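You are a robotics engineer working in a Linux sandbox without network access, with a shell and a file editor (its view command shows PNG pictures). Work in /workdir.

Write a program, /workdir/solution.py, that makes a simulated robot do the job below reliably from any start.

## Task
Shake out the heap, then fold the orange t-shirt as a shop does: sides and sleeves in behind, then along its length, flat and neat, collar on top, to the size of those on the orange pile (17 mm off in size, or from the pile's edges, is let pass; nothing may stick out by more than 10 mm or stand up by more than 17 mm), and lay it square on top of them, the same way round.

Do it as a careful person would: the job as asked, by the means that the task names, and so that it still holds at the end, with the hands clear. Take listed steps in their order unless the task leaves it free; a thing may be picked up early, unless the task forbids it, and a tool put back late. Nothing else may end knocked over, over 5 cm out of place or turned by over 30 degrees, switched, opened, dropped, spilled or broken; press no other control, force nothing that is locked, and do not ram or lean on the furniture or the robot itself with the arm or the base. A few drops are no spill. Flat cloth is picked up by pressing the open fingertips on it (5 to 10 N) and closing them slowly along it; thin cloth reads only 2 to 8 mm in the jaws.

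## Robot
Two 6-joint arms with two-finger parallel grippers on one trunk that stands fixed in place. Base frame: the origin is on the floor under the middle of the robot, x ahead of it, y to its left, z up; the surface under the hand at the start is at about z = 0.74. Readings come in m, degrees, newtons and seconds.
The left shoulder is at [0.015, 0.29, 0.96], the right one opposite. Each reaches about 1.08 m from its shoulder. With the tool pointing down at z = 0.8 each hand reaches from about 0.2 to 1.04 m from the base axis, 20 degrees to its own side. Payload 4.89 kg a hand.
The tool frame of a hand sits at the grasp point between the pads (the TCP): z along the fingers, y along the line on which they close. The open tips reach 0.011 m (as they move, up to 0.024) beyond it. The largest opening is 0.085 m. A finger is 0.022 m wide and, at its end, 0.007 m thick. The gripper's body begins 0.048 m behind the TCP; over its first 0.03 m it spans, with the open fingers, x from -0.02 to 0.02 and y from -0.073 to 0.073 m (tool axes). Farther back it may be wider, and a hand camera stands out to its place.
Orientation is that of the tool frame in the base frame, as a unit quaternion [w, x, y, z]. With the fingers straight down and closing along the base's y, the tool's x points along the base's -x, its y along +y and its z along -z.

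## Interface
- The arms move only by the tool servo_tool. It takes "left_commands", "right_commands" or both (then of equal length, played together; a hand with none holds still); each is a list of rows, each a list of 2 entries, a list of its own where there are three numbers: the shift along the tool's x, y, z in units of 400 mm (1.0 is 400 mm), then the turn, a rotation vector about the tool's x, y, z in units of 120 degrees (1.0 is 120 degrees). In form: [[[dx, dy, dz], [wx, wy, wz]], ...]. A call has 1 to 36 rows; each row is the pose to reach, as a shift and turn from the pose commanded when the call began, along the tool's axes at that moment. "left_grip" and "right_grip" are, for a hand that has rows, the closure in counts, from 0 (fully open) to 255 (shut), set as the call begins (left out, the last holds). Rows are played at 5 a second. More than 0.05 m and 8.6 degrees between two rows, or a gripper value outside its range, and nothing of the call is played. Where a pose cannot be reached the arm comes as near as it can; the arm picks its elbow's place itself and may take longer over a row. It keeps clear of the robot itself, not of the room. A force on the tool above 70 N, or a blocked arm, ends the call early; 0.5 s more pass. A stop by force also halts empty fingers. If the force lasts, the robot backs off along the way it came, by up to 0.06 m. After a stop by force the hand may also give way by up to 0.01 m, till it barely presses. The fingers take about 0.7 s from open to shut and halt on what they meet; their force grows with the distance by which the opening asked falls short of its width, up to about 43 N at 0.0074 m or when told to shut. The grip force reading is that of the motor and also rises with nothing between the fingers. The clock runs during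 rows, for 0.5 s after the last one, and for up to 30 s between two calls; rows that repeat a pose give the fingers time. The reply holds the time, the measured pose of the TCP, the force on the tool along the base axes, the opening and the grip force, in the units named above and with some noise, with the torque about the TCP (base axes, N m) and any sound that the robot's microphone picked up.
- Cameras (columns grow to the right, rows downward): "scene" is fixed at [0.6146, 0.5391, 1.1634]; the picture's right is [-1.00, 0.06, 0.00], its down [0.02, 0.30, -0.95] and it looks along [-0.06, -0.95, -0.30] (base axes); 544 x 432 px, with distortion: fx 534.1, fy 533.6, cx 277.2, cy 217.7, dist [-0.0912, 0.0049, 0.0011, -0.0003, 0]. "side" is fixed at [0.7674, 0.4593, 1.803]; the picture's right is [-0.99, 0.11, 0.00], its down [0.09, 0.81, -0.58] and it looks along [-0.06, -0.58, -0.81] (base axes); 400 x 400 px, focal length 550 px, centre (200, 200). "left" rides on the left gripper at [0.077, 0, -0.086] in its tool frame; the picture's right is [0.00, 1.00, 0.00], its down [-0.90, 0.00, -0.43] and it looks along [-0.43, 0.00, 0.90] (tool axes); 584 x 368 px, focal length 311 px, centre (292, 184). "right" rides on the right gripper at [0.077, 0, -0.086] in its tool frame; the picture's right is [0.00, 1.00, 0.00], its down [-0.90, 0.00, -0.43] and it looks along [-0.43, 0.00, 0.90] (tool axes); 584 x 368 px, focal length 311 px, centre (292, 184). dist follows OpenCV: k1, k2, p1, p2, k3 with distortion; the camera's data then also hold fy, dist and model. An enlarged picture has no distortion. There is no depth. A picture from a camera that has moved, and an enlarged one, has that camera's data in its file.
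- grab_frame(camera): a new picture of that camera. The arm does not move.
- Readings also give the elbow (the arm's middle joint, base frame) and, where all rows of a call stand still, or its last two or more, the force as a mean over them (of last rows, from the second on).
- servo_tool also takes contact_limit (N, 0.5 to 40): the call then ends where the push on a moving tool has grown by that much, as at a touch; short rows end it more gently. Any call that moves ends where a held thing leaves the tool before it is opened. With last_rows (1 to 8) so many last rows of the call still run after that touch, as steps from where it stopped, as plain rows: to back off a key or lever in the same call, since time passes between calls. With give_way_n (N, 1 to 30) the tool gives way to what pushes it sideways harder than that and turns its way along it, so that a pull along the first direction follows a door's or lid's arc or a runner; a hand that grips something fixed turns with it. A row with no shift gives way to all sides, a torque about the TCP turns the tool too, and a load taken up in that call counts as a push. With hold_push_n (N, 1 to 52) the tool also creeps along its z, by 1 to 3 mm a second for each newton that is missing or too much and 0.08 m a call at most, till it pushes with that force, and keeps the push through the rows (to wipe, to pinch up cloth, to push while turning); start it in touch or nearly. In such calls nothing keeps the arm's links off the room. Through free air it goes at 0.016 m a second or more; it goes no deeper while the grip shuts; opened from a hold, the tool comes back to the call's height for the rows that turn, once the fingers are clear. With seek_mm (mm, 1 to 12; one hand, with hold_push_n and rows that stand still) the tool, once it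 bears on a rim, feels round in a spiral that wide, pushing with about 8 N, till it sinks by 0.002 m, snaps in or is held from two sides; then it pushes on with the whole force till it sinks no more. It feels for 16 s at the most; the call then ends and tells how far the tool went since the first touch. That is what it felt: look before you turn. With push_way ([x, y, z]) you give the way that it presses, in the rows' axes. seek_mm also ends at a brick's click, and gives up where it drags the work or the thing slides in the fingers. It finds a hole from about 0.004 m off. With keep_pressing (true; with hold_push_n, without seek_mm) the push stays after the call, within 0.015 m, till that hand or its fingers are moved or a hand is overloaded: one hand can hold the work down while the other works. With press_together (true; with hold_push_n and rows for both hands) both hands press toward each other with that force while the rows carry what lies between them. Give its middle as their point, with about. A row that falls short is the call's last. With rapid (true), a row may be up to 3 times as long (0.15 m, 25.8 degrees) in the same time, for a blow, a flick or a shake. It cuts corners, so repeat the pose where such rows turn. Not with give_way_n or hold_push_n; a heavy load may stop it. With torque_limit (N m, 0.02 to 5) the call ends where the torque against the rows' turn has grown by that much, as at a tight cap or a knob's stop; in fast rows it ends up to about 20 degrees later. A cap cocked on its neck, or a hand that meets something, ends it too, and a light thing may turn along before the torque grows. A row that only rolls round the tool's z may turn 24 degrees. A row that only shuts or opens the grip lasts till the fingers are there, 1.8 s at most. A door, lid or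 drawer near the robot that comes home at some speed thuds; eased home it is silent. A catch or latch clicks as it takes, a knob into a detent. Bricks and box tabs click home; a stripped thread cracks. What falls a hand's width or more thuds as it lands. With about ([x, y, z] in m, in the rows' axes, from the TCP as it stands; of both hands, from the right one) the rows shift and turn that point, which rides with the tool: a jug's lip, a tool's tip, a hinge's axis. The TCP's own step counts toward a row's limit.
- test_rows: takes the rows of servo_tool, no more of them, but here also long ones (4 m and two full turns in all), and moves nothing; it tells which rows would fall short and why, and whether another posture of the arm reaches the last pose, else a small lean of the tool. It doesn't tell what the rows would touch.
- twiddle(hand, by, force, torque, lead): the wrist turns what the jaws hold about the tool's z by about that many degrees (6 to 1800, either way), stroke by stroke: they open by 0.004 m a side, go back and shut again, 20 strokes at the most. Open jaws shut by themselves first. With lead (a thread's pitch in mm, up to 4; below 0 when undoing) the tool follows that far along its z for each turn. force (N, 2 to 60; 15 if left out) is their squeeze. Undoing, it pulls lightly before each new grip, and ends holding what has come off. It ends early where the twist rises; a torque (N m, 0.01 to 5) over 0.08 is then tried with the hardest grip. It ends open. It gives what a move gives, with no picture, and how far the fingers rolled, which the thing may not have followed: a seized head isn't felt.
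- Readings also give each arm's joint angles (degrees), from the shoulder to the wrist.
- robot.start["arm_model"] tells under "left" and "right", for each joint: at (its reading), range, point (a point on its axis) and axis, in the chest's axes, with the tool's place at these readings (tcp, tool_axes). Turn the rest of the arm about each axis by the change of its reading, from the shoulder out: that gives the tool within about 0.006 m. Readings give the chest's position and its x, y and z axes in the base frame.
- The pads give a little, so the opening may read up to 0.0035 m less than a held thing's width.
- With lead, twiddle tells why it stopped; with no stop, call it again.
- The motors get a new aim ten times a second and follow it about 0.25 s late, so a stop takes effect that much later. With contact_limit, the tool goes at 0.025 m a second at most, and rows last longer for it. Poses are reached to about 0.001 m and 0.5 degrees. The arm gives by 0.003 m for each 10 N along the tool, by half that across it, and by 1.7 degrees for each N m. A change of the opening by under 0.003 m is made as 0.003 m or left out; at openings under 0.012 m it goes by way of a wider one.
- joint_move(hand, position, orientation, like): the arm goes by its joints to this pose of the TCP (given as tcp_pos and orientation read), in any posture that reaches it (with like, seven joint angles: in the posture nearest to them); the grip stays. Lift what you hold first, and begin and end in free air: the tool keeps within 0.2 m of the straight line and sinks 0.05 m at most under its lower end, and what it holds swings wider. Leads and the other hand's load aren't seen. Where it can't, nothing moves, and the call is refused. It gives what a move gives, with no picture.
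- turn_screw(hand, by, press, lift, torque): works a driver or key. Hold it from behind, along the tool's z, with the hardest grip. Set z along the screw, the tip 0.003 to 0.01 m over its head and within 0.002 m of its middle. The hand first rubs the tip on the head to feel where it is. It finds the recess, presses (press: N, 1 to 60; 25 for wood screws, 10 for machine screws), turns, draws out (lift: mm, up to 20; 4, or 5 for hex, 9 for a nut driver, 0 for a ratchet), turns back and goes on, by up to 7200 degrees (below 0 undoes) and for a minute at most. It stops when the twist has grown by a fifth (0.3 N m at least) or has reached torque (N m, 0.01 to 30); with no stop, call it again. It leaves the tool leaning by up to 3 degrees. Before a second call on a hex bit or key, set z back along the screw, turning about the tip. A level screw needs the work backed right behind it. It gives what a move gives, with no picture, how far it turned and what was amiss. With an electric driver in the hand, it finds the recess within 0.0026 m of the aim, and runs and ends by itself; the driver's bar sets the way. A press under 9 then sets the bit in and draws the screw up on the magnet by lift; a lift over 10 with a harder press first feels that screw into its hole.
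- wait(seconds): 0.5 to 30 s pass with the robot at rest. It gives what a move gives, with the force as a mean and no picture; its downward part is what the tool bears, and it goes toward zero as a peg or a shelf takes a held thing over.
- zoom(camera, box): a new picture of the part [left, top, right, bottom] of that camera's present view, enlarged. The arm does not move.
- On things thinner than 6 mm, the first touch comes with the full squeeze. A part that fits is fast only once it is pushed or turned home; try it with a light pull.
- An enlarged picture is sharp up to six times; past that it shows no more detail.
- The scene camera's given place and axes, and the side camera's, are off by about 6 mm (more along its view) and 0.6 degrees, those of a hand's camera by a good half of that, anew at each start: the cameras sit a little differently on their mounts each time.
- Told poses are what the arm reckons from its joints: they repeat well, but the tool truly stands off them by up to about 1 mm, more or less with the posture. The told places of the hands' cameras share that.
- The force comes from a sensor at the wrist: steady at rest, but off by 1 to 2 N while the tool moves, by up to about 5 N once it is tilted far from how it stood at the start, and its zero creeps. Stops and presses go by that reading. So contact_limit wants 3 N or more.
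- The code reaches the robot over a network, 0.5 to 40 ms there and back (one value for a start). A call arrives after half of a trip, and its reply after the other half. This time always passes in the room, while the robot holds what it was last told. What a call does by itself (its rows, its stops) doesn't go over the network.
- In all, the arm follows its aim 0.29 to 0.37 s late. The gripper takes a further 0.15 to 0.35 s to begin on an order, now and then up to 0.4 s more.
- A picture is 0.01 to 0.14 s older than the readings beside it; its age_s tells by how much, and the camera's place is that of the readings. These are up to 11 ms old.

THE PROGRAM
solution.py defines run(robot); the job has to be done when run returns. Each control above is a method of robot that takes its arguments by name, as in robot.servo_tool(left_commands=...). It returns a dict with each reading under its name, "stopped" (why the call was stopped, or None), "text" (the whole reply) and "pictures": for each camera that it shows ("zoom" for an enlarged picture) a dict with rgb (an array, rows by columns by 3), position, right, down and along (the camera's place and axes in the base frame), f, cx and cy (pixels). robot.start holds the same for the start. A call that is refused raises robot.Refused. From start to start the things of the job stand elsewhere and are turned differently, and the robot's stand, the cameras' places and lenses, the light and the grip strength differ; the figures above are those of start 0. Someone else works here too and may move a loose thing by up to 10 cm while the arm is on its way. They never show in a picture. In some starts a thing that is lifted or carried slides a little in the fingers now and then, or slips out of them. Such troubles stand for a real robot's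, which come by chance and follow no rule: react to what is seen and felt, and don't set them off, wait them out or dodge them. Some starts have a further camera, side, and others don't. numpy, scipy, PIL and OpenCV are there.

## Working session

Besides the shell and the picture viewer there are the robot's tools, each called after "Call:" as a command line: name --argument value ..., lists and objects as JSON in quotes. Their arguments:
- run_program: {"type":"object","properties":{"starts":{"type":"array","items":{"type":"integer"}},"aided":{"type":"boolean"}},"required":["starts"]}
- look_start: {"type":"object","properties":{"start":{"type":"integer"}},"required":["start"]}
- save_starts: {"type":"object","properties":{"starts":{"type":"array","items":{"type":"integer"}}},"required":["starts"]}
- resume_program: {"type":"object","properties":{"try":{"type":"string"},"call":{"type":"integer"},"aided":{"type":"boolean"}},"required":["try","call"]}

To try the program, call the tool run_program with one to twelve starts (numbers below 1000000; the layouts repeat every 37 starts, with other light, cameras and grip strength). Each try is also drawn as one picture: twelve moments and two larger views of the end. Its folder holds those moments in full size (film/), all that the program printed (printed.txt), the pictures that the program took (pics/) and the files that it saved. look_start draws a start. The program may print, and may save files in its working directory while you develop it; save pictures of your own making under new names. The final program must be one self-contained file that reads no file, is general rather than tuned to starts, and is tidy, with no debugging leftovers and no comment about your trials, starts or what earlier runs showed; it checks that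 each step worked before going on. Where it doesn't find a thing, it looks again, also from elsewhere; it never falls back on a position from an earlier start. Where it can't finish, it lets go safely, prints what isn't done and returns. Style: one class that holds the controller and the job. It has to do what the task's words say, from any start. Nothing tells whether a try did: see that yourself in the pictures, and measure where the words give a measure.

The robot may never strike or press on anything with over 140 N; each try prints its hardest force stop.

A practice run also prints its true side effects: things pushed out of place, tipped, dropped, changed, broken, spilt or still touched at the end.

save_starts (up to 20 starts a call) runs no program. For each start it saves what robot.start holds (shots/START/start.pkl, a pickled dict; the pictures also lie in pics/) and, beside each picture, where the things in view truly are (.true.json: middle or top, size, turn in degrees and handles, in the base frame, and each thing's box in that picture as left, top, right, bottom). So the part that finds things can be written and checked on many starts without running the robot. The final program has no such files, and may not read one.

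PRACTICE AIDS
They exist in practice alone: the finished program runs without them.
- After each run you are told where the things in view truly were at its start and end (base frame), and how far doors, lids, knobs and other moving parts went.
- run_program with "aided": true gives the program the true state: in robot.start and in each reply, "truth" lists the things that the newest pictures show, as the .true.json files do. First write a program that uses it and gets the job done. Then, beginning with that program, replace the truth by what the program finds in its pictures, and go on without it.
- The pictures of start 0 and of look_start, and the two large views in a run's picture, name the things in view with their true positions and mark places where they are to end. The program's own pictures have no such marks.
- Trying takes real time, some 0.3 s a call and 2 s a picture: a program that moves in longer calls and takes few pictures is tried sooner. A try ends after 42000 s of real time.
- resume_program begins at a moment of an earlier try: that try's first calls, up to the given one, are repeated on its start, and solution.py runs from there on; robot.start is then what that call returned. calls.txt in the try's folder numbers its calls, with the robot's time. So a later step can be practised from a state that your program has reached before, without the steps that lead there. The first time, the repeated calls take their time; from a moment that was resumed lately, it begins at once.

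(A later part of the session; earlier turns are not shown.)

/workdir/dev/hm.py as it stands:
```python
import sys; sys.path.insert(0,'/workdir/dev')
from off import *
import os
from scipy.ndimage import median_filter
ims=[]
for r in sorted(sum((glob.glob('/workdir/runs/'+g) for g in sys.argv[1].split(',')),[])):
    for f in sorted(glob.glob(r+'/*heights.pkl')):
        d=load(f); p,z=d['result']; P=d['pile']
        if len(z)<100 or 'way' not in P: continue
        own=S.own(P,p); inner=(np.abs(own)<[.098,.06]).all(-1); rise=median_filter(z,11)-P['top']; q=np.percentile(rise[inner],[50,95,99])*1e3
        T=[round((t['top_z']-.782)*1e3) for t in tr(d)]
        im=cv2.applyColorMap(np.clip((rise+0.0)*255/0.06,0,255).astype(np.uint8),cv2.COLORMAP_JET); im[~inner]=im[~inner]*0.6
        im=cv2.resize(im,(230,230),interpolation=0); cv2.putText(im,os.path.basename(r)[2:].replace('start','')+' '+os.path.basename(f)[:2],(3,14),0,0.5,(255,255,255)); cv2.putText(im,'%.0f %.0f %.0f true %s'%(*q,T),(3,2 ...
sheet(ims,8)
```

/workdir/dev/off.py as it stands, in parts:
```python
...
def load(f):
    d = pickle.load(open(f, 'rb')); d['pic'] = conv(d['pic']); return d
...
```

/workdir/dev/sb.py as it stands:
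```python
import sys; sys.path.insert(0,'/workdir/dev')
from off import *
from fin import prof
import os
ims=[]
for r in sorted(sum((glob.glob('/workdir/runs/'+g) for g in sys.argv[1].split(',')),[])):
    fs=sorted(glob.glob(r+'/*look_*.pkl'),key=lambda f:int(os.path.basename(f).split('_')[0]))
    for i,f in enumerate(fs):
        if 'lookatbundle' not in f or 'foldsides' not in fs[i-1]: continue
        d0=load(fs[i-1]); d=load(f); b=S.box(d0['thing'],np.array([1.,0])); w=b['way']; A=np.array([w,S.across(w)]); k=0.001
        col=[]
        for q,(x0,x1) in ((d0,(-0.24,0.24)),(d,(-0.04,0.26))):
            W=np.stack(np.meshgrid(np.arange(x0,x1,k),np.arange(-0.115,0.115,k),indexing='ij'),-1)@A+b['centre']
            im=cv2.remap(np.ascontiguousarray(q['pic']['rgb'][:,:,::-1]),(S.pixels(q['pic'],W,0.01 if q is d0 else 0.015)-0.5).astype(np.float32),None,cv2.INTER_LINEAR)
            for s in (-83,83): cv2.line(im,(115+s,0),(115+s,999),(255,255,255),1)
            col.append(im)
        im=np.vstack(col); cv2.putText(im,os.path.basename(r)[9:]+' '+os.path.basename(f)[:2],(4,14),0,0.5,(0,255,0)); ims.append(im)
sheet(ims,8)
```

View /tmp/a.png

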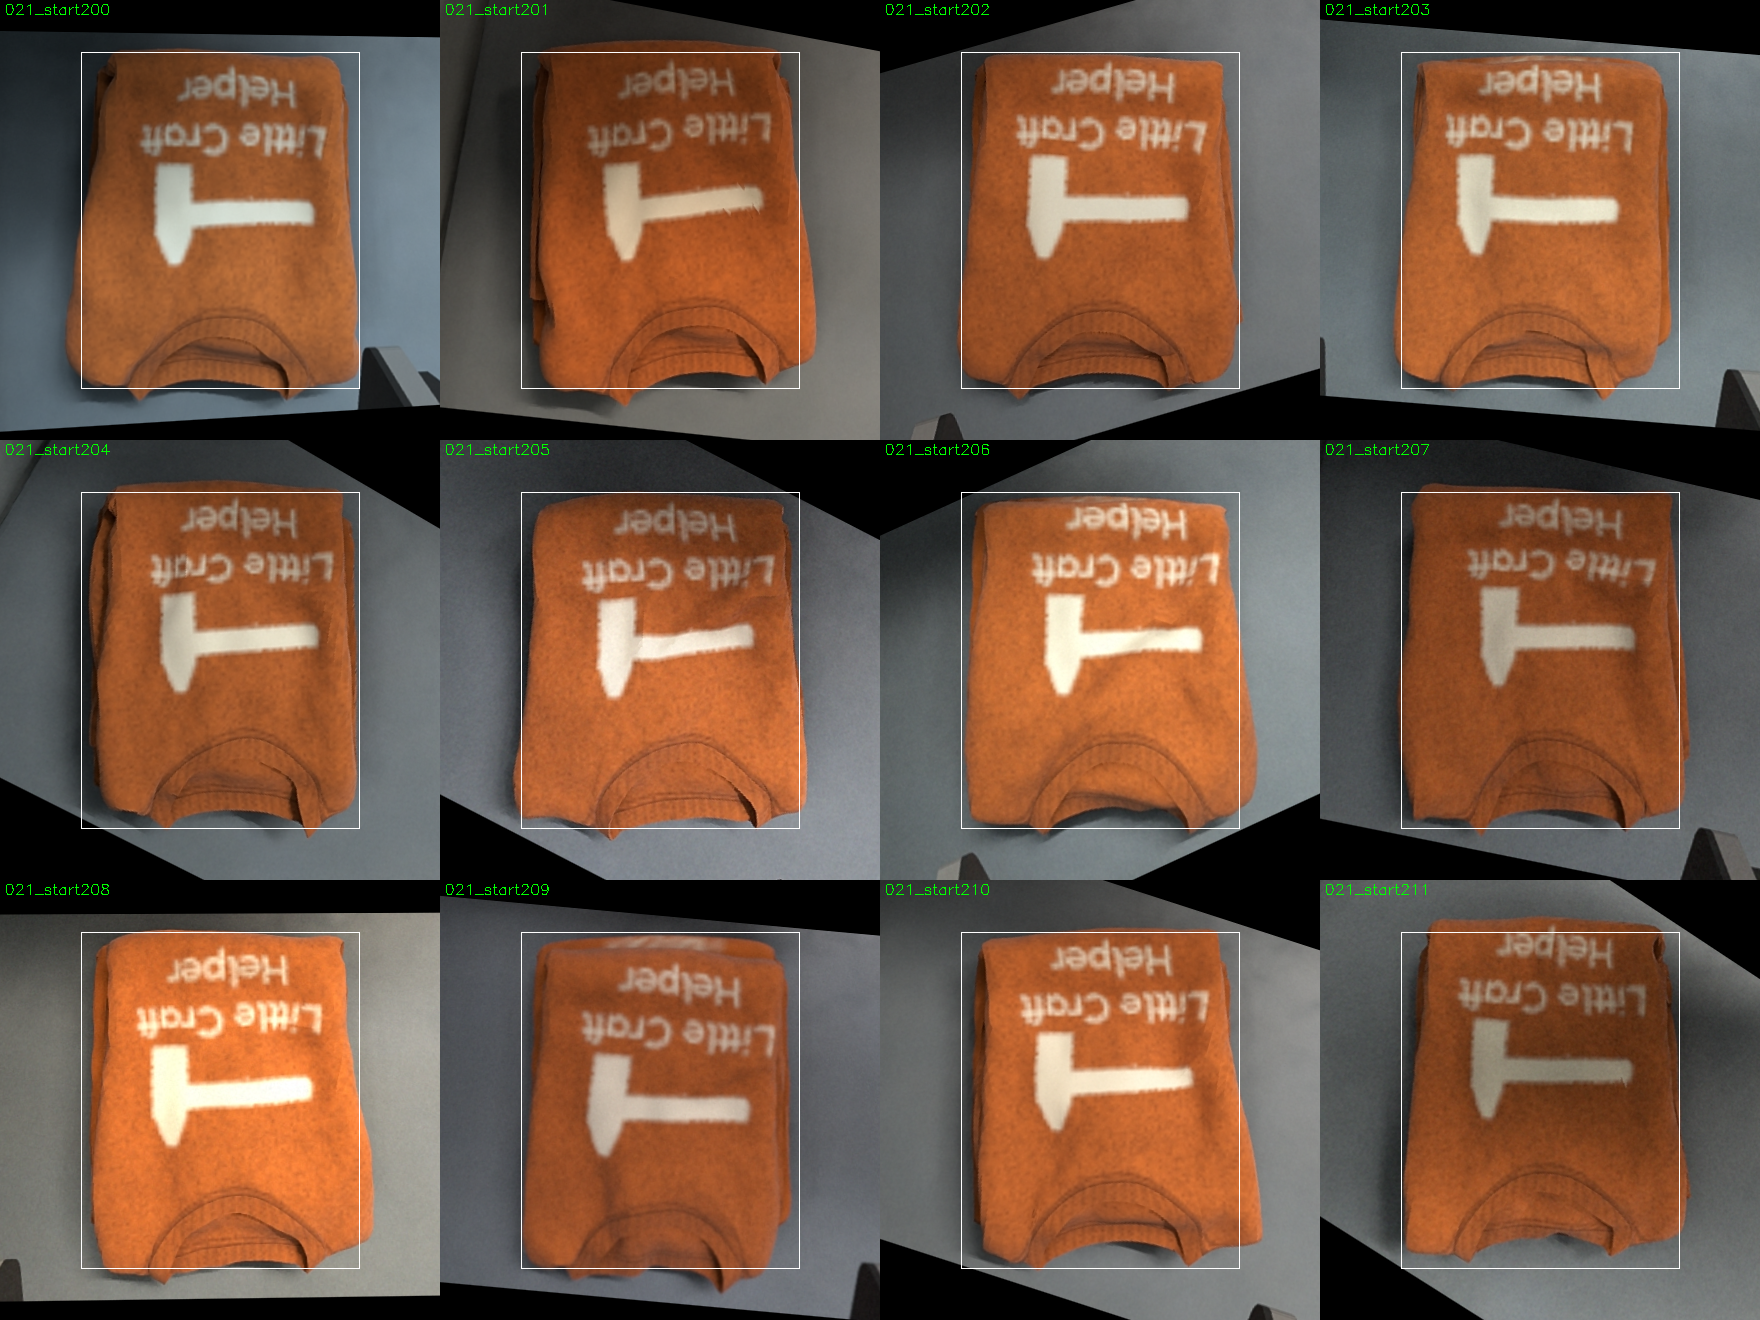

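```bash
cd /workdir && grep -n -E 'move_bundle|pat_flat|lies_square|take_back|fetch|look_finish' runs/021_start209/log.txt | cut -c1-250 | sed -n 1,75p; python3 dev/hm.py '021_start20[0-8],021_start21*'; cp /tmp/a.png /tmp/a2.png; python3 dev/sb.py '021_*'
```

```text
118:#112 [put_on_pile>move_bundle>pinch>travel] t=163.4 real=3445 l [0.626, 0.076, 0.88] o0.0503 F[1.9, 2.1, -1.1] r [0.626, -0.019, 0.881] o0.0503 F[-0.2, -0.1, 0.6] 
121:#115 [put_on_pile>move_bundle>pinch] t=164.7 real=3451 l [0.626, 0.076, 0.82] o0.0503 F[1.9, 2.2, -1.2] r [0.628, -0.02, 0.823] o0.0503 F[0.9, 0.3, -0.3] 
122:#116 [put_on_pile>move_bundle>pinch] t=165.6 real=3464 l [0.626, 0.076, 0.784] o0.0500 F[1.9, 2.2, -1.1] r [0.628, -0.02, 0.786] o0.0503 F[0.7, 0.2, 0.3] 
123:#117 [put_on_pile>move_bundle>pinch] t=166.9 real=3526 l [0.627, 0.074, 0.769] o0.0507 F[2.2, 3.4, 6.4] r [0.629, -0.02, 0.769] o0.0503 F[-0.2, 0.0, 4.0] 
124:#118 [put_on_pile>move_bundle>pinch] t=172.8 real=3916 l [0.627, 0.074, 0.771] o0.0080 F[2.5, 0.2, 7.4] r [0.629, -0.02, 0.772] o0.0084 F[0.6, 0.4, 7.8] 
126:#119 [put_on_pile>move_bundle>carry] t=178.8 real=4196 l [0.485, -0.283, 1.054] o0.0072 F[1.8, 2.0, -1.4] r [0.495, -0.376, 1.059] o0.0076 F[0.3, 0.2, 0.2] 
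127:#120 [put_on_pile>move_bundle>carry] t=182.2 real=4368 l [0.28, -0.301, 0.84] o0.0076 F[2.2, 1.7, -0.9] r [0.291, -0.396, 0.845] o0.0076 F[0.4, 0.1, 0.2] 
128:#121 [put_on_pile>move_bundle] t=183.7 real=4456 l [0.281, -0.302, 0.821] o0.0076 F[1.7, 0.5, 2.0] r [0.291, -0.396, 0.845] o0.0076 F[0.5, 0.9, -0.5] 
129:#122 [put_on_pile>move_bundle>let_go] t=185.2 real=4522 l [0.281, -0.301, 0.82] o0.0264 F[1.8, 2.3, -1.3] r [0.291, -0.396, 0.845] o0.0256 F[0.4, -0.3, 0.5] 
130:#123 [put_on_pile>move_bundle>let_go] t=186.9 real=4579 l [0.28, -0.287, 0.927] o0.0503 F[1.9, 2.0, -1.4] r [0.291, -0.391, 0.954] o0.0496 F[0.4, 0.2, 0.1] 
131:= move_bundle True
133:saved 24_look_finish call 126 []
136:= lies_square True
137:#127 [finish>pat_flat>heights>heights>view>travel] t=192.8 real=4602 l [0.47, 0.38, 1.065] o0.0851 F[0.3, -0.3, 0.4] r [0.315, -0.35, 1.052] o0.0851 F[0.9, -0.2, 0.0] 
138:#130 [finish>pat_flat>heights>heights>view>travel] t=194.4 real=4608 l [0.47, 0.379, 1.065] o0.0851 F[0.6, 0.0, 0.4] r [0.355, -0.259, 1.052] o0.0851 F[0.5, -0.3, 0.1] 
139:#133 [finish>pat_flat>heights>heights>view>travel] t=196.0 real=4613 l [0.47, 0.38, 1.064] o0.0851 F[0.2, 0.1, -0.1] r [0.406, -0.35, 1.052] o0.0851 F[0.3, -0.2, -0.3] 
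141:#136 [finish>pat_flat>pat>travel] t=198.7 real=4623 l [0.47, 0.38, 1.064] o0.0000 F[0.4, -0.1, 0.1] r [0.428, -0.382, 0.868] o0.0000 F[0.4, 0.0, 0.7] 
142:#137 [finish>pat_flat>pat] t=202.0 real=4702 l [0.47, 0.38, 1.064] o0.0000 F[0.2, -0.2, 0.3] r [0.429, -0.384, 0.814] o0.0000 F[-0.2, -0.2, 3.0] STOP stopped in row 13 (right hand): the force on the tool changed by as much as was asked; the comma
143:#138 [finish>pat_flat>pat] t=203.3 real=4737 l [0.47, 0.38, 1.064] o0.0000 F[0.5, -0.3, 0.3] r [0.428, -0.383, 0.867] o0.0000 F[0.3, 0.1, -0.1] 
144:#139 [finish>pat_flat>pat>travel] t=205.1 real=4745 l [0.47, 0.38, 1.064] o0.0000 F[0.6, -0.5, 0.8] r [0.279, -0.394, 0.868] o0.0000 F[0.9, 0.4, 0.4] 
145:#140 [finish>pat_flat>pat] t=206.6 real=4750 l [0.47, 0.38, 1.064] o0.0000 F[0.4, -0.4, 0.5] r [0.278, -0.394, 0.853] o0.0000 F[0.6, -0.1, 0.4] 
146:#141 [finish>pat_flat>pat] t=207.5 real=4754 l [0.47, 0.38, 1.064] o0.0000 F[0.4, -0.4, 0.8] r [0.279, -0.393, 0.868] o0.0000 F[0.4, -0.1, 0.1] 
147:#142 [finish>pat_flat>pat>travel] t=209.0 real=4759 l [0.47, 0.38, 1.064] o0.0000 F[0.5, 0.0, 0.5] r [0.343, -0.385, 0.868] o0.0000 F[0.1, -0.4, -0.4] 
148:#143 [finish>pat_flat>pat] t=212.1 real=4842 l [0.47, 0.38, 1.064] o0.0000 F[0.2, 0.0, 0.4] r [0.343, -0.386, 0.818] o0.0000 F[0.3, -0.1, 2.6] STOP stopped in row 13 (right hand): the force on the tool changed by as much as was asked; the command
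149:#144 [finish>pat_flat>pat] t=213.4 real=4881 l [0.47, 0.38, 1.064] o0.0000 F[0.0, 0.1, 0.7] r [0.343, -0.386, 0.868] o0.0000 F[0.9, 0.2, -0.2] 
150:#145 [finish>pat_flat>pat>travel] t=214.7 real=4885 l [0.47, 0.38, 1.064] o0.0000 F[0.1, 0.1, 0.7] r [0.372, -0.345, 0.868] o0.0000 F[0.3, -0.2, 0.1] 
151:#146 [finish>pat_flat>pat] t=217.8 real=4965 l [0.47, 0.38, 1.064] o0.0000 F[0.1, 0.0, 0.6] r [0.372, -0.346, 0.821] o0.0000 F[0.3, 0.0, 1.9] STOP stopped in row 12 (right hand): the force on the tool changed by as much as was asked; the commande
152:#147 [finish>pat_flat>pat] t=219.1 real=5010 l [0.47, 0.38, 1.064] o0.0000 F[0.4, 0.2, 0.6] r [0.371, -0.345, 0.868] o0.0000 F[0.4, -0.3, 0.0] 
153:#148 [finish>pat_flat>heights>heights>view>travel] t=221.0 real=5015 l [0.47, 0.38, 1.065] o0.0851 F[0.5, 0.1, 0.1] r [0.315, -0.35, 1.052] o0.0851 F[0.5, 0.0, -0.3] 
154:#151 [finish>pat_flat>heights>heights>view>travel] t=222.6 real=5020 l [0.47, 0.38, 1.065] o0.0851 F[0.3, 0.5, 0.5] r [0.356, -0.259, 1.053] o0.0851 F[0.1, -0.8, -0.6] 
155:#154 [finish>pat_flat>heights>heights>view>travel] t=224.2 real=5025 l [0.47, 0.38, 1.065] o0.0851 F[0.3, 0.0, 0.3] r [0.406, -0.35, 1.052] o0.0851 F[0.8, -0.3, -0.1] 
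157:#157 [finish>pat_flat>pat>travel] t=227.3 real=5034 l [0.47, 0.38, 1.065] o0.0000 F[0.1, 0.1, 0.5] r [0.428, -0.383, 0.868] o0.0000 F[0.6, -0.2, 0.5] 
158:#158 [finish>pat_flat>pat] t=230.5 real=5101 l [0.47, 0.38, 1.065] o0.0000 F[0.0, 0.0, 0.6] r [0.429, -0.384, 0.815] o0.0000 F[0.3, 0.1, 2.4] STOP stopped in row 13 (right hand): the force on the tool changed by as much as was asked; the commande
159:#159 [finish>pat_flat>pat] t=231.9 real=5138 l [0.47, 0.38, 1.065] o0.0000 F[0.2, 0.1, 0.4] r [0.428, -0.383, 0.866] o0.0000 F[0.4, -0.6, 0.0] 
160:#160 [finish>pat_flat>pat>travel] t=233.6 real=5144 l [0.47, 0.38, 1.065] o0.0000 F[0.4, 0.5, 0.3] r [0.28, -0.397, 0.868] o0.0000 F[0.7, -0.3, -0.3] 
161:#161 [finish>pat_flat>pat] t=235.3 real=5150 l [0.47, 0.38, 1.065] o0.0000 F[0.3, 0.4, 0.4] r [0.279, -0.397, 0.851] o0.0000 F[0.0, -0.2, 0.3] 
162:#162 [finish>pat_flat>pat] t=236.2 real=5158 l [0.47, 0.38, 1.065] o0.0000 F[0.5, 0.4, 0.3] r [0.279, -0.396, 0.867] o0.0000 F[0.6, -0.7, -0.9] 
163:#163 [finish>pat_flat>heights>heights>view>travel] t=238.2 real=5163 l [0.47, 0.38, 1.065] o0.0851 F[0.3, 0.2, 0.3] r [0.316, -0.35, 1.052] o0.0847 F[0.0, -0.2, -0.5] 
164:#166 [finish>pat_flat>heights>heights>view>travel] t=239.8 real=5168 l [0.47, 0.381, 1.065] o0.0851 F[-0.2, 0.0, 0.4] r [0.356, -0.259, 1.052] o0.0847 F[0.6, -0.4, -0.2] 
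165:#169 [finish>pat_flat>heights>heights>view>travel] t=241.4 real=5173 l [0.47, 0.379, 1.065] o0.0851 F[0.4, 0.0, 0.7] r [0.406, -0.35, 1.052] o0.0847 F[1.0, 0.4, 0.2] 
167:= pat_flat True
169:saved 28_look_finish call 174 []
171:= lies_square False
173:#175 [finish>take_back>move_bundle>pinch>travel] t=248.7 real=5194 l [0.271, -0.296, 0.924] o0.0503 F[1.5, 2.0, -0.8] r [0.275, -0.4, 0.927] o0.0500 F[0.4, 0.7, 0.1] 
176:#178 [finish>take_back>move_bundle>pinch] t=250.0 real=5198 l [0.268, -0.302, 0.892] o0.0503 F[2.1, 1.9, -0.9] r [0.275, -0.402, 0.867] o0.0500 F[0.1, 0.3, 0.1] 
177:#179 [finish>take_back>move_bundle>pinch] t=250.9 real=5200 l [0.268, -0.301, 0.89] o0.0503 F[1.9, 2.1, -0.7] r [0.275, -0.402, 0.866] o0.0500 F[0.2, 0.5, 0.4] 
178:#180 [finish>take_back>move_bundle>pinch] t=252.5 real=5225 l [0.267, -0.308, 0.813] o0.0503 F[1.9, 2.9, 1.5] r [0.307, -0.414, 0.85] o0.0500 F[-0.3, -0.5, 0.3] STOP stopped in row 3 (right hand): the arm was blocked; the commanded pose is now th
179:#181 [finish>take_back>move_bundle>pinch>let_go] t=254.8 real=5291 l [0.268, -0.308, 0.814] o0.0268 F[4.5, 2.8, 3.9] r [0.309, -0.415, 0.852] o0.0260 F[-0.2, 0.2, -0.2] 
180:#182 [finish>take_back>move_bundle>pinch>let_go] t=257.5 real=5336 l [0.266, -0.294, 0.917] o0.0500 F[1.8, 1.8, -1.4] r [0.305, -0.408, 0.957] o0.0500 F[0.0, 0.3, 0.2] 
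182:= move_bundle False
196:#196 [open_out>fetch>heights>heights>view>travel] t=273.8 real=5380 l [0.471, 0.38, 1.064] o0.0847 F[-0.2, 0.1, 0.3] r [0.322, -0.35, 1.043] o0.0847 F[1.1, 0.0, -0.2] 
197:#199 [open_out>fetch>heights>heights>view>travel] t=275.4 real=5385 l [0.47, 0.38, 1.065] o0.0847 F[0.0, -0.4, 0.2] r [0.36, -0.26, 1.041] o0.0847 F[0.4, -1.2, -0.1] 
198:#202 [open_out>fetch>heights>heights>view>travel] t=277.0 real=5390 l [0.47, 0.379, 1.065] o0.0847 F[-0.3, -0.1, -0.1] r [0.411, -0.35, 1.042] o0.0847 F[0.4, 0.2, 0.1] 
200:#205 [open_out>fetch>travel] t=279.1 real=5396 l [0.47, 0.381, 1.064] o0.0847 F[-0.2, 0.1, 0.3] r [0.411, -0.35, 1.042] o0.0847 F[0.4, 0.1, 0.2] 
201:#206 [open_out>fetch>pinch>travel] t=281.0 real=5401 l [0.471, 0.381, 1.064] o0.0448 F[-0.4, 0.1, 0.4] r [0.28, -0.406, 0.947] o0.0448 F[-0.2, -0.1, 0.2] 
203:#208 [open_out>fetch>pinch] t=282.2 real=5404 l [0.471, 0.381, 1.064] o0.0448 F[0.2, 0.1, 0.4] r [0.279, -0.407, 0.887] o0.0448 F[0.2, -0.4, 0.4] 
204:#209 [open_out>fetch>pinch] t=283.1 real=5406 l [0.471, 0.381, 1.064] o0.0448 F[-0.3, 0.2, 0.8] r [0.28, -0.406, 0.855] o0.0448 F[0.3, -0.3, 0.2] 
205:#210 [open_out>fetch>pinch] t=284.0 real=5408 l [0.471, 0.381, 1.064] o0.0448 F[-0.4, 0.0, 0.4] r [0.279, -0.406, 0.855] o0.0448 F[0.3, -0.1, 0.2] 
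206:#211 [open_out>fetch>pinch] t=284.9 real=5410 l [0.471, 0.381, 1.064] o0.0448 F[-0.3, 0.2, 0.5] r [0.279, -0.406, 0.854] o0.0448 F[0.0, -0.1, 0.2] 
207:#212 [open_out>fetch>pinch] t=285.9 real=5412 l [0.471, 0.381, 1.064] o0.0448 F[-0.5, 0.2, 0.6] r [0.279, -0.406, 0.854] o0.0448 F[0.2, -0.1, 0.2] 
208:#213 [open_out>fetch>pinch] t=286.8 real=5414 l [0.471, 0.381, 1.064] o0.0448 F[-0.2, 0.2, 0.5] r [0.279, -0.406, 0.854] o0.0448 F[0.1, -0.2, 0.4] 
209:#214 [open_out>fetch>pinch] t=287.7 real=5416 l [0.471, 0.381, 1.064] o0.0448 F[-0.4, 0.2, 0.8] r [0.279, -0.406, 0.854] o0.0448 F[0.0, -0.2, 0.4] 
210:#215 [open_out>fetch>pinch] t=289.4 real=5419 l [0.471, 0.381, 1.064] o0.0448 F[-0.5, 0.0, 0.6] r [0.279, -0.406, 0.853] o0.0000 F[0.3, -0.2, 0.0] 
211:#216 [open_out>fetch>pinch>let_go] t=290.9 real=5423 l [0.471, 0.381, 1.064] o0.0448 F[-0.3, 0.2, 0.7] r [0.279, -0.406, 0.853] o0.0260 F[0.2, 0.0, 0.1] 
212:#217 [open_out>fetch>pinch>let_go] t=292.6 real=5426 l [0.471, 0.381, 1.064] o0.0448 F[-0.4, 0.1, 0.6] r [0.279, -0.406, 0.962] o0.0500 F[0.6, -0.5, -0.2] 
214:= fetch None
228:#231 [open_out>fetch>heights>heights>view>travel] t=307.8 real=5461 l [0.47, 0.38, 1.065] o0.0847 F[0.1, 0.2, 0.6] r [0.321, -0.35, 1.042] o0.0847 F[0.9, -0.2, 0.2] 
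229:#234 [open_out>fetch>heights>heights>view>travel] t=309.4 real=5466 l [0.47, 0.381, 1.065] o0.0847 F[0.2, 0.1, 0.7] r [0.36, -0.26, 1.042] o0.0847 F[0.9, -0.4, -0.1] 
230:#237 [open_out>fetch>heights>heights>view>travel] t=311.0 real=5471 l [0.47, 0.38, 1.065] o0.0847 F[0.2, 0.3, 0.5] r [0.411, -0.35, 1.042] o0.0847 F[1.2, 0.5, 0.0] 
232:#240 [open_out>fetch>travel] t=313.4 real=5478 l [0.47, 0.38, 1.065] o0.0847 F[0.1, 0.2, 0.4] r [0.411, -0.35, 1.042] o0.0847 F[1.2, 0.0, 0.4] 
233:#241 [open_out>fetch>pinch>travel] t=315.4 real=5482 l [0.47, 0.38, 1.065] o0.0448 F[0.0, 0.4, 0.3] r [0.278, -0.397, 0.946] o0.0448 F[0.6, -0.3, 0.6] 
235:#243 [open_out>fetch>pinch] t=316.5 real=5486 l [0.47, 0.38, 1.065] o0.0448 F[0.2, 0.5, 0.2] r [0.277, -0.397, 0.886] o0.0448 F[0.7, 0.1, 0.4] 
236:#244 [open_out>fetch>pinch] t=317.4 real=5488 l [0.47, 0.38, 1.065] o0.0448 F[0.0, 0.3, 0.4] r [0.278, -0.398, 0.856] o0.0448 F[0.5, -0.4, 0.7] 
237:#245 [open_out>fetch>pinch] t=318.4 real=5490 l [0.47, 0.38, 1.065] o0.0448 F[-0.3, 0.2, 0.3] r [0.278, -0.398, 0.852] o0.0448 F[-0.1, -0.2, 0.5] 
238:#246 [open_out>fetch>pinch] t=319.3 real=5492 l [0.47, 0.38, 1.065] o0.0448 F[0.0, 0.4, 0.4] r [0.278, -0.398, 0.851] o0.0448 F[0.5, -0.4, 0.2] 
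```

View /tmp/a2.png

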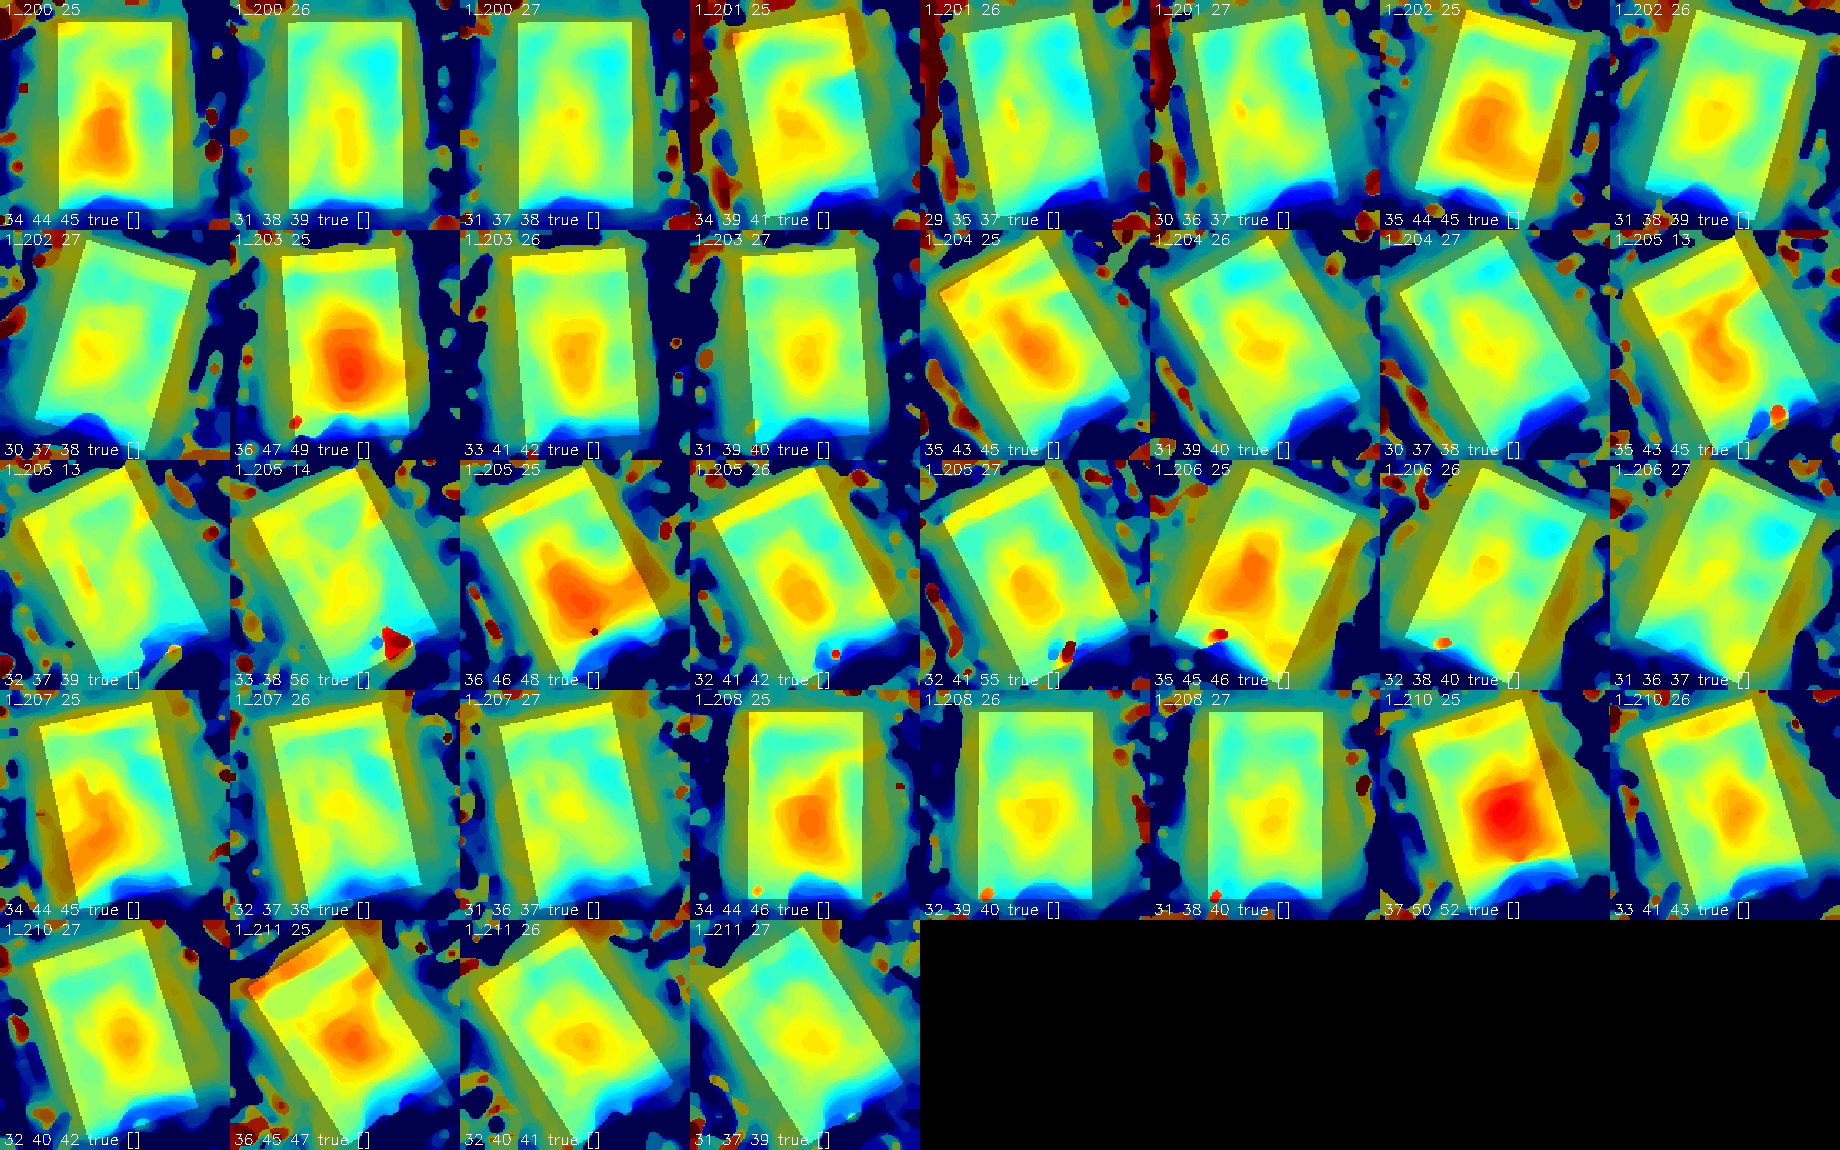

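View /tmp/a.png

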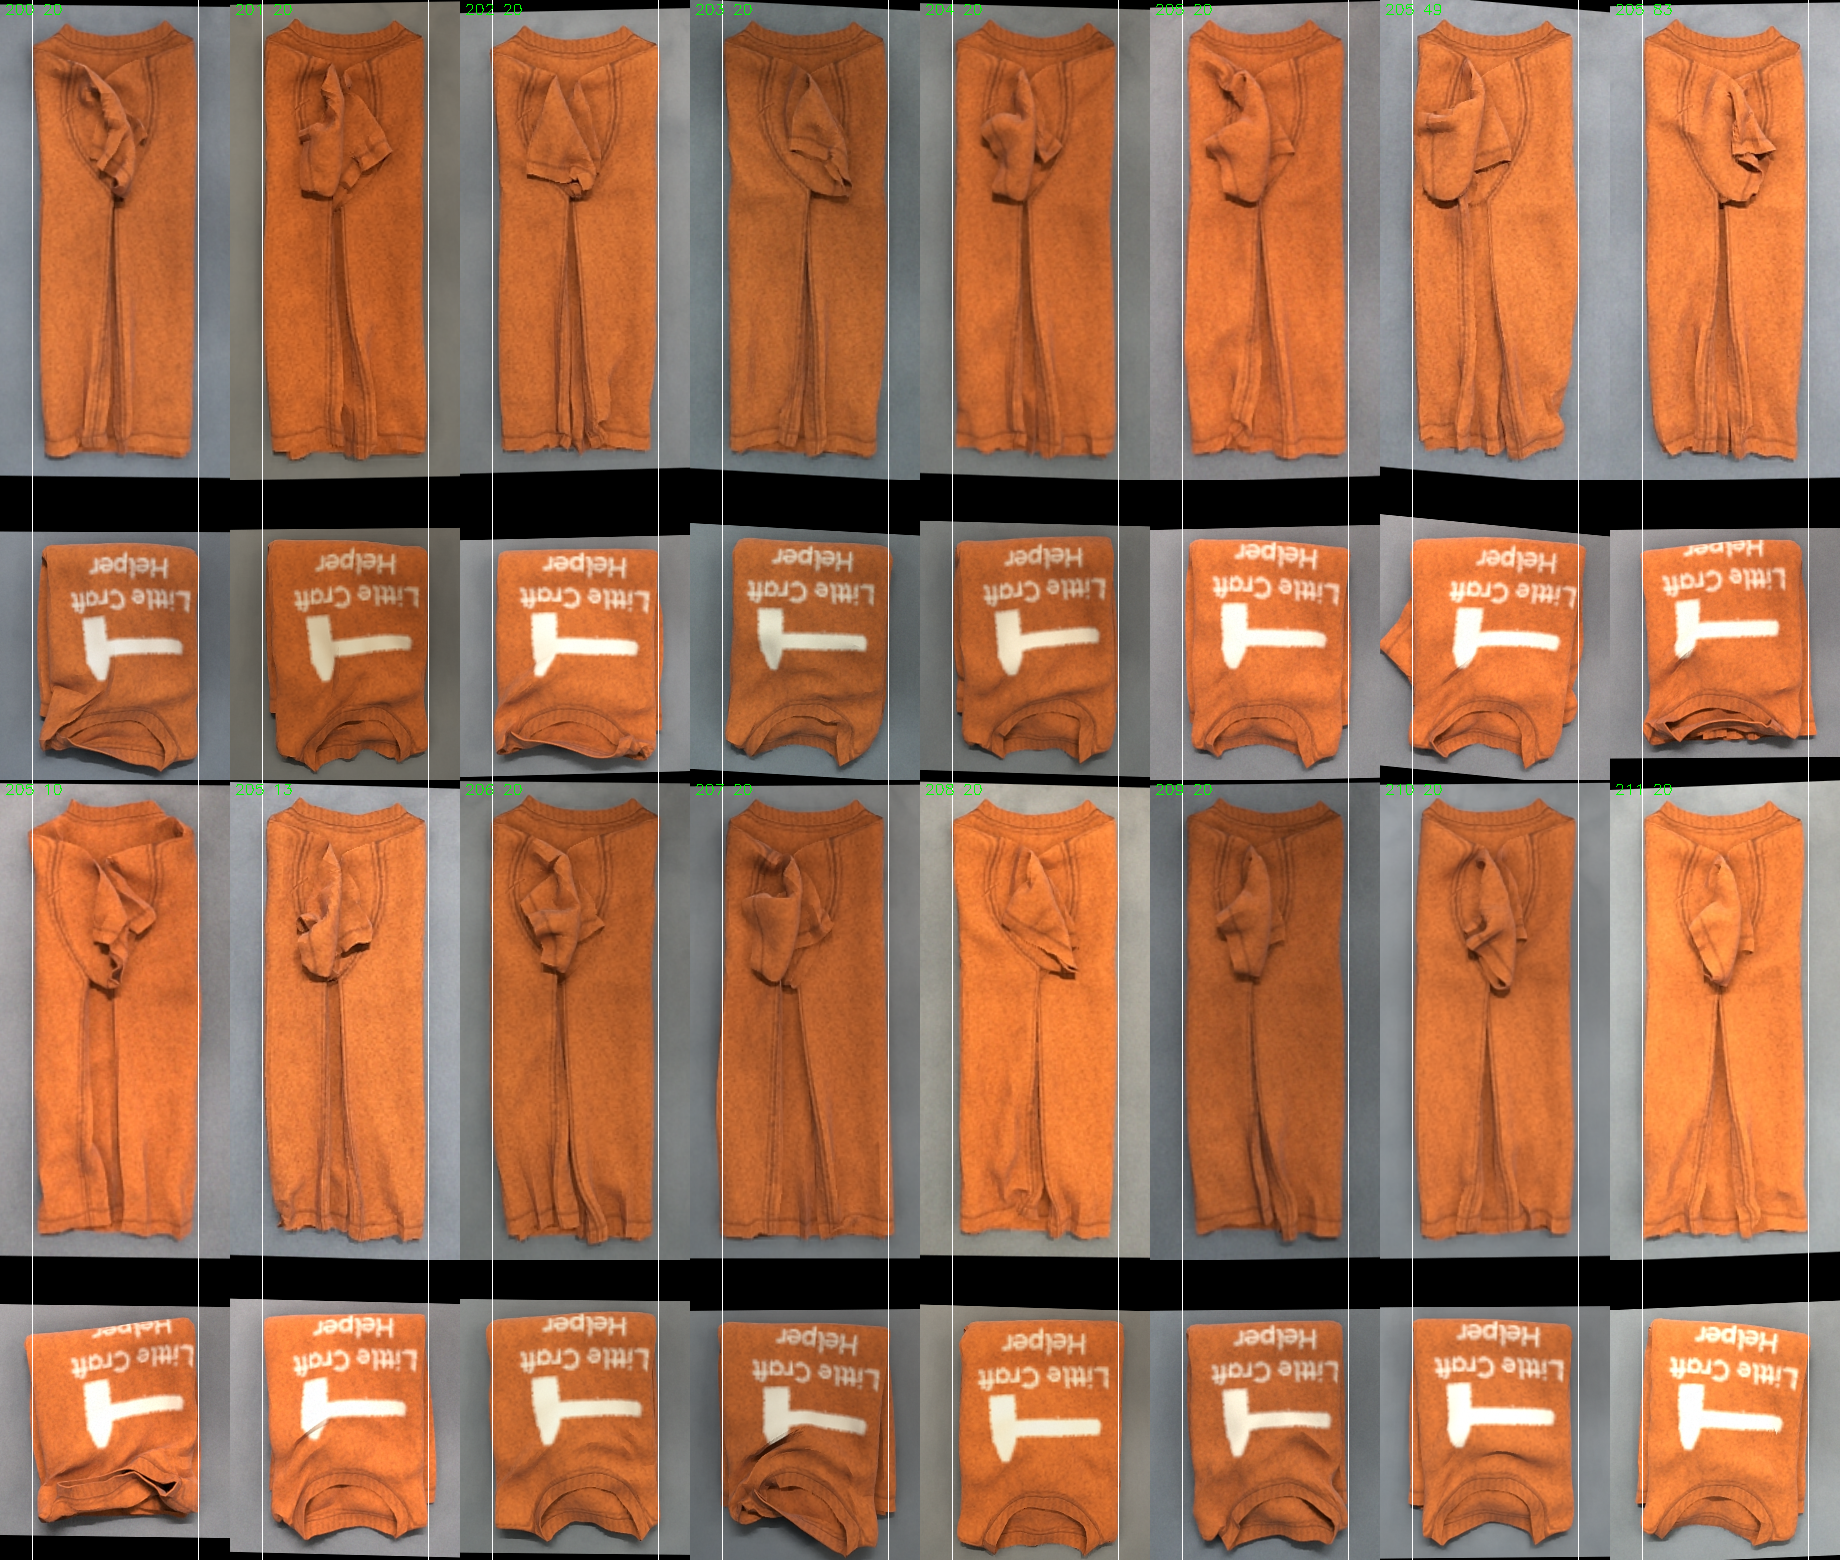

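```bash
cd /workdir; cat dev/seq.py; python3 - <<'E'
import pickle,numpy as np
d=pickle.load(open('shots/0/start.pkl','rb'))
for j in d['arm_model']['right'] if isinstance(d['arm_model']['right'],list) else d['arm_model']['right'].items(): print(j)
E
grep -n -E 'look_at_bundle|^= box' runs/021_start205/log.txt | cut -c1-330 | grep -B1 look_at_bundle; python3 dev/seq.py 021_start205 30
```

```text
import sys; sys.path.insert(0,'/workdir/dev')
from off import *
import os,re
r='/workdir/runs/'+sys.argv[1]; first=int(sys.argv[2]) if len(sys.argv)>2 else 0; size=int(sys.argv[3]) if len(sys.argv)>3 else 300
files=sorted(glob.glob(r+'/*.pkl'),key=lambda f:int(os.path.basename(f).split('_')[0]))
ims=[];v=None;last=None
for f in files:
    n=int(os.path.basename(f).split('_')[0])
    if n<first: continue
    if 'look_' in f:
        d=load(f); t=d['thing']
        if t is None: continue
        c=(t['outline'].min(0)+t['outline'].max(0))/2; h=0.3
        v=View(d['pic'],c,h,2*h/size,t['height']).text(os.path.basename(f)[:-4].replace('look_',''))
        hem=S.find_hem(t['outline'])
        if hem: v.line(hem['ends'],(255,0,255)); v.text('%.3f'%hem['misfit'],1)
        for q in tr(d):
            v.dot(q['neck'],(0,0,255)); v.text(q['lies_open'],2) if 0 else None
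        ims.append(v)
    elif 'hover' in f and v is not None:
        v.dot(load(f)['place'],(0,255,0))
sheet([i.im[:size,:size] for i in ims],6)
('at', [-10.73, -1.51, 0.0, 106.39, 104.99, 90.13, -10.8])
('range', [[-170.0, 170.0], [-95.0, 112.0], [0.0, 0.0], [2.0, 164.0], [-66.0, 273.0], [-170.0, 170.0], [-175.0, 175.0]])
('point', [[0.06, -0.42, 0.0], [0.0857, -0.2844, 0.0], [0.0857, -0.2844, 0.0], [0.0503, -0.411, 0.4249], [0.4226, -0.4816, 0.3242], [0.4462, -0.3568, 0.3242], [0.5446, -0.3757, 0.2244]])
('axis', [[0.0, 0.0, 1.0], [0.1862, 0.9825, 0.0], [0.0, 0.0, 0.0], [0.1862, 0.9825, 0.0], [-0.1862, -0.9825, 0.0], [-0.9825, 0.1862, -0.0018], [0.0014, -0.0025, -1.0]])
('slides', [False, False, False, False, False, False, False])
('tcp', [0.5448, -0.376, 0.0823])
('tool_axes', [[-1.0, -0.0012, -0.0014], [-0.0012, 1.0, -0.0025], [0.0014, -0.0025, -1.0]])
93:= box {'area': 0.066, 'middle': [0.6027, 0.026], 'height': 0.004, 'print area': 0.0, 'emblem': [0.5872, 0.0284], 'emblem area': 0.3599, 'centre': [0.5994, 0.0254], 'way': [-0.9997, 0.0255], 'length': 0.4406, 'width': 0.1615, 'body width': 0.1561, 'jut': 0.0031}
108:#104 [t_on_pile>look_at_bundle>look_at_shirt>look>look>view>travel] t=154.7 real=3419 l [0.716, 0.025, 1.061] o0.0852 F[0.1, 0.2, 0.1] r [0.471, -0.33, 1.067] o0.0848 F[-0.2, 0.7, 0.1] 
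110:= box {'area': 0.0332, 'middle': [0.7249, 0.0249], 'height': 0.015, 'print area': 0.006, 'emblem': [0.7137, 0.0151], 'emblem area': 0.003, 'centre': [0.7323, 0.0248], 'way': [0.9998, -0.0185], 'length': 0.2269, 'width': 0.1644, 'body width': 0.1621, 'jut': 0.0012}
111:= look_at_bundle {'area': 0.0332, 'middle': [0.7249, 0.0249], 'height': 0.015, 'print area': 0.006, 'emblem': [0.7137, 0.0151], 'emblem area': 0.003, 'centre': [0.7323, 0.0248], 'way': [0.9998, -0.0185], 'length': 0.2269, 'width': 0.1644, 'body width': 0.1621, 'jut': 0.0012, 'base': 0.0, 'fold': [[0.6248, 0.0707], [0.6186, -
--
281:= box {'area': 0.0664, 'middle': [0.6096, 0.0115], 'height': 0.004, 'print area': 0.0, 'emblem': [0.5955, 0.0039], 'emblem area': 0.3575, 'centre': [0.6107, 0.0129], 'way': [-0.9961, -0.0883], 'length': 0.441, 'width': 0.1674, 'body width': 0.1586, 'jut': 0.0062}
296:#275 [t_on_pile>look_at_bundle>look_at_shirt>look>look>view>travel] t=424.2 real=8873 l [0.724, 0.019, 1.059] o0.0852 F[0.1, 0.0, 0.0] r [0.471, -0.33, 1.066] o0.0852 F[-0.4, 1.5, -0.6] 
298:= look_at_bundle None
496:= box {'area': 0.0654, 'middle': [0.6082, 0.0281], 'height': 0.004, 'print area': 0.0, 'emblem': [0.5951, 0.0313], 'emblem area': 0.3597, 'centre': [0.6079, 0.0279], 'way': [-0.9999, 0.0121], 'length': 0.4413, 'width': 0.1622, 'body width': 0.1572, 'jut': 0.0017}
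512:#456 [t_on_pile>look_at_bundle>look_at_shirt>look>look>view>travel] t=723.1 real=14682 l [0.722, 0.026, 1.06] o0.0848 F[0.3, -0.2, 0.4] r [0.47, -0.331, 1.065] o0.0852 F[-1.0, 1.2, -0.4] 
514:= box {'area': 0.0314, 'middle': [0.7301, 0.0283], 'height': 0.015, 'print area': 0.0052, 'emblem': [0.7149, 0.0149], 'emblem area': 0.0027, 'centre': [0.7288, 0.0255], 'way': [0.9991, 0.0429], 'length': 0.2005, 'width': 0.1726, 'body width': 0.1605, 'jut': 0.0019}
515:= look_at_bundle None
651:= box {'area': 0.0684, 'middle': [0.6051, 0.0424], 'height': 0.004, 'print area': 0.0, 'emblem': [0.5916, 0.0384], 'emblem area': 0.3564, 'centre': [0.6049, 0.041], 'way': [-0.9999, -0.0124], 'length': 0.4408, 'width': 0.1725, 'body width': 0.1617, 'jut': 0.0049}
666:#582 [t_on_pile>look_at_bundle>look_at_shirt>look>look>view>travel] t=926.6 real=17225 l [0.72, 0.044, 1.061] o0.0852 F[0.5, 0.3, 0.5] r [0.471, -0.331, 1.065] o0.0852 F[-1.2, 1.1, 0.0] 
668:= box {'area': 0.0309, 'middle': [0.7258, 0.0429], 'height': 0.015, 'print area': 0.0048, 'emblem': [0.7133, 0.0459], 'emblem area': 0.0029, 'centre': [0.7263, 0.042], 'way': [0.9971, 0.0756], 'length': 0.1984, 'width': 0.1702, 'body width': 0.1652, 'jut': 0.0021}
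669:= look_at_bundle None
805:= box {'area': 0.0669, 'middle': [0.6069, 0.0241], 'height': 0.004, 'print area': 0.0, 'emblem': [0.5934, 0.0195], 'emblem area': 0.3556, 'centre': [0.6063, 0.0231], 'way': [-0.9996, -0.0283], 'length': 0.4451, 'width': 0.1627, 'body width': 0.1587, 'jut': 0.0021}
820:#710 [t_on_pile>look_at_bundle>look_at_shirt>look>look>view>travel] t=1136.6 real=20296 l [0.718, 0.03, 1.06] o0.0852 F[1.3, 0.2, -0.3] r [0.469, -0.329, 1.066] o0.0852 F[-0.4, 1.2, -1.1] 
822:= box {'area': 0.0346, 'middle': [0.7283, 0.0312], 'height': 0.015, 'print area': 0.0058, 'emblem': [0.7134, 0.0199], 'emblem area': 0.0029, 'centre': [0.7319, 0.0314], 'way': [0.9964, 0.0849], 'length': 0.2261, 'width': 0.1668, 'body width': 0.1626, 'jut': 0.0016}
823:= look_at_bundle {'area': 0.0346, 'middle': [0.7283, 0.0312], 'height': 0.015, 'print area': 0.0058, 'emblem': [0.7134, 0.0199], 'emblem area': 0.0029, 'centre': [0.7319, 0.0314], 'way': [0.9964, 0.0849], 'length': 0.2261, 'width': 0.1668, 'body width': 0.1626, 'jut': 0.0016, 'base': 0.0, 'fold': [[0.6189, 0.0659], [0.6232, 
```

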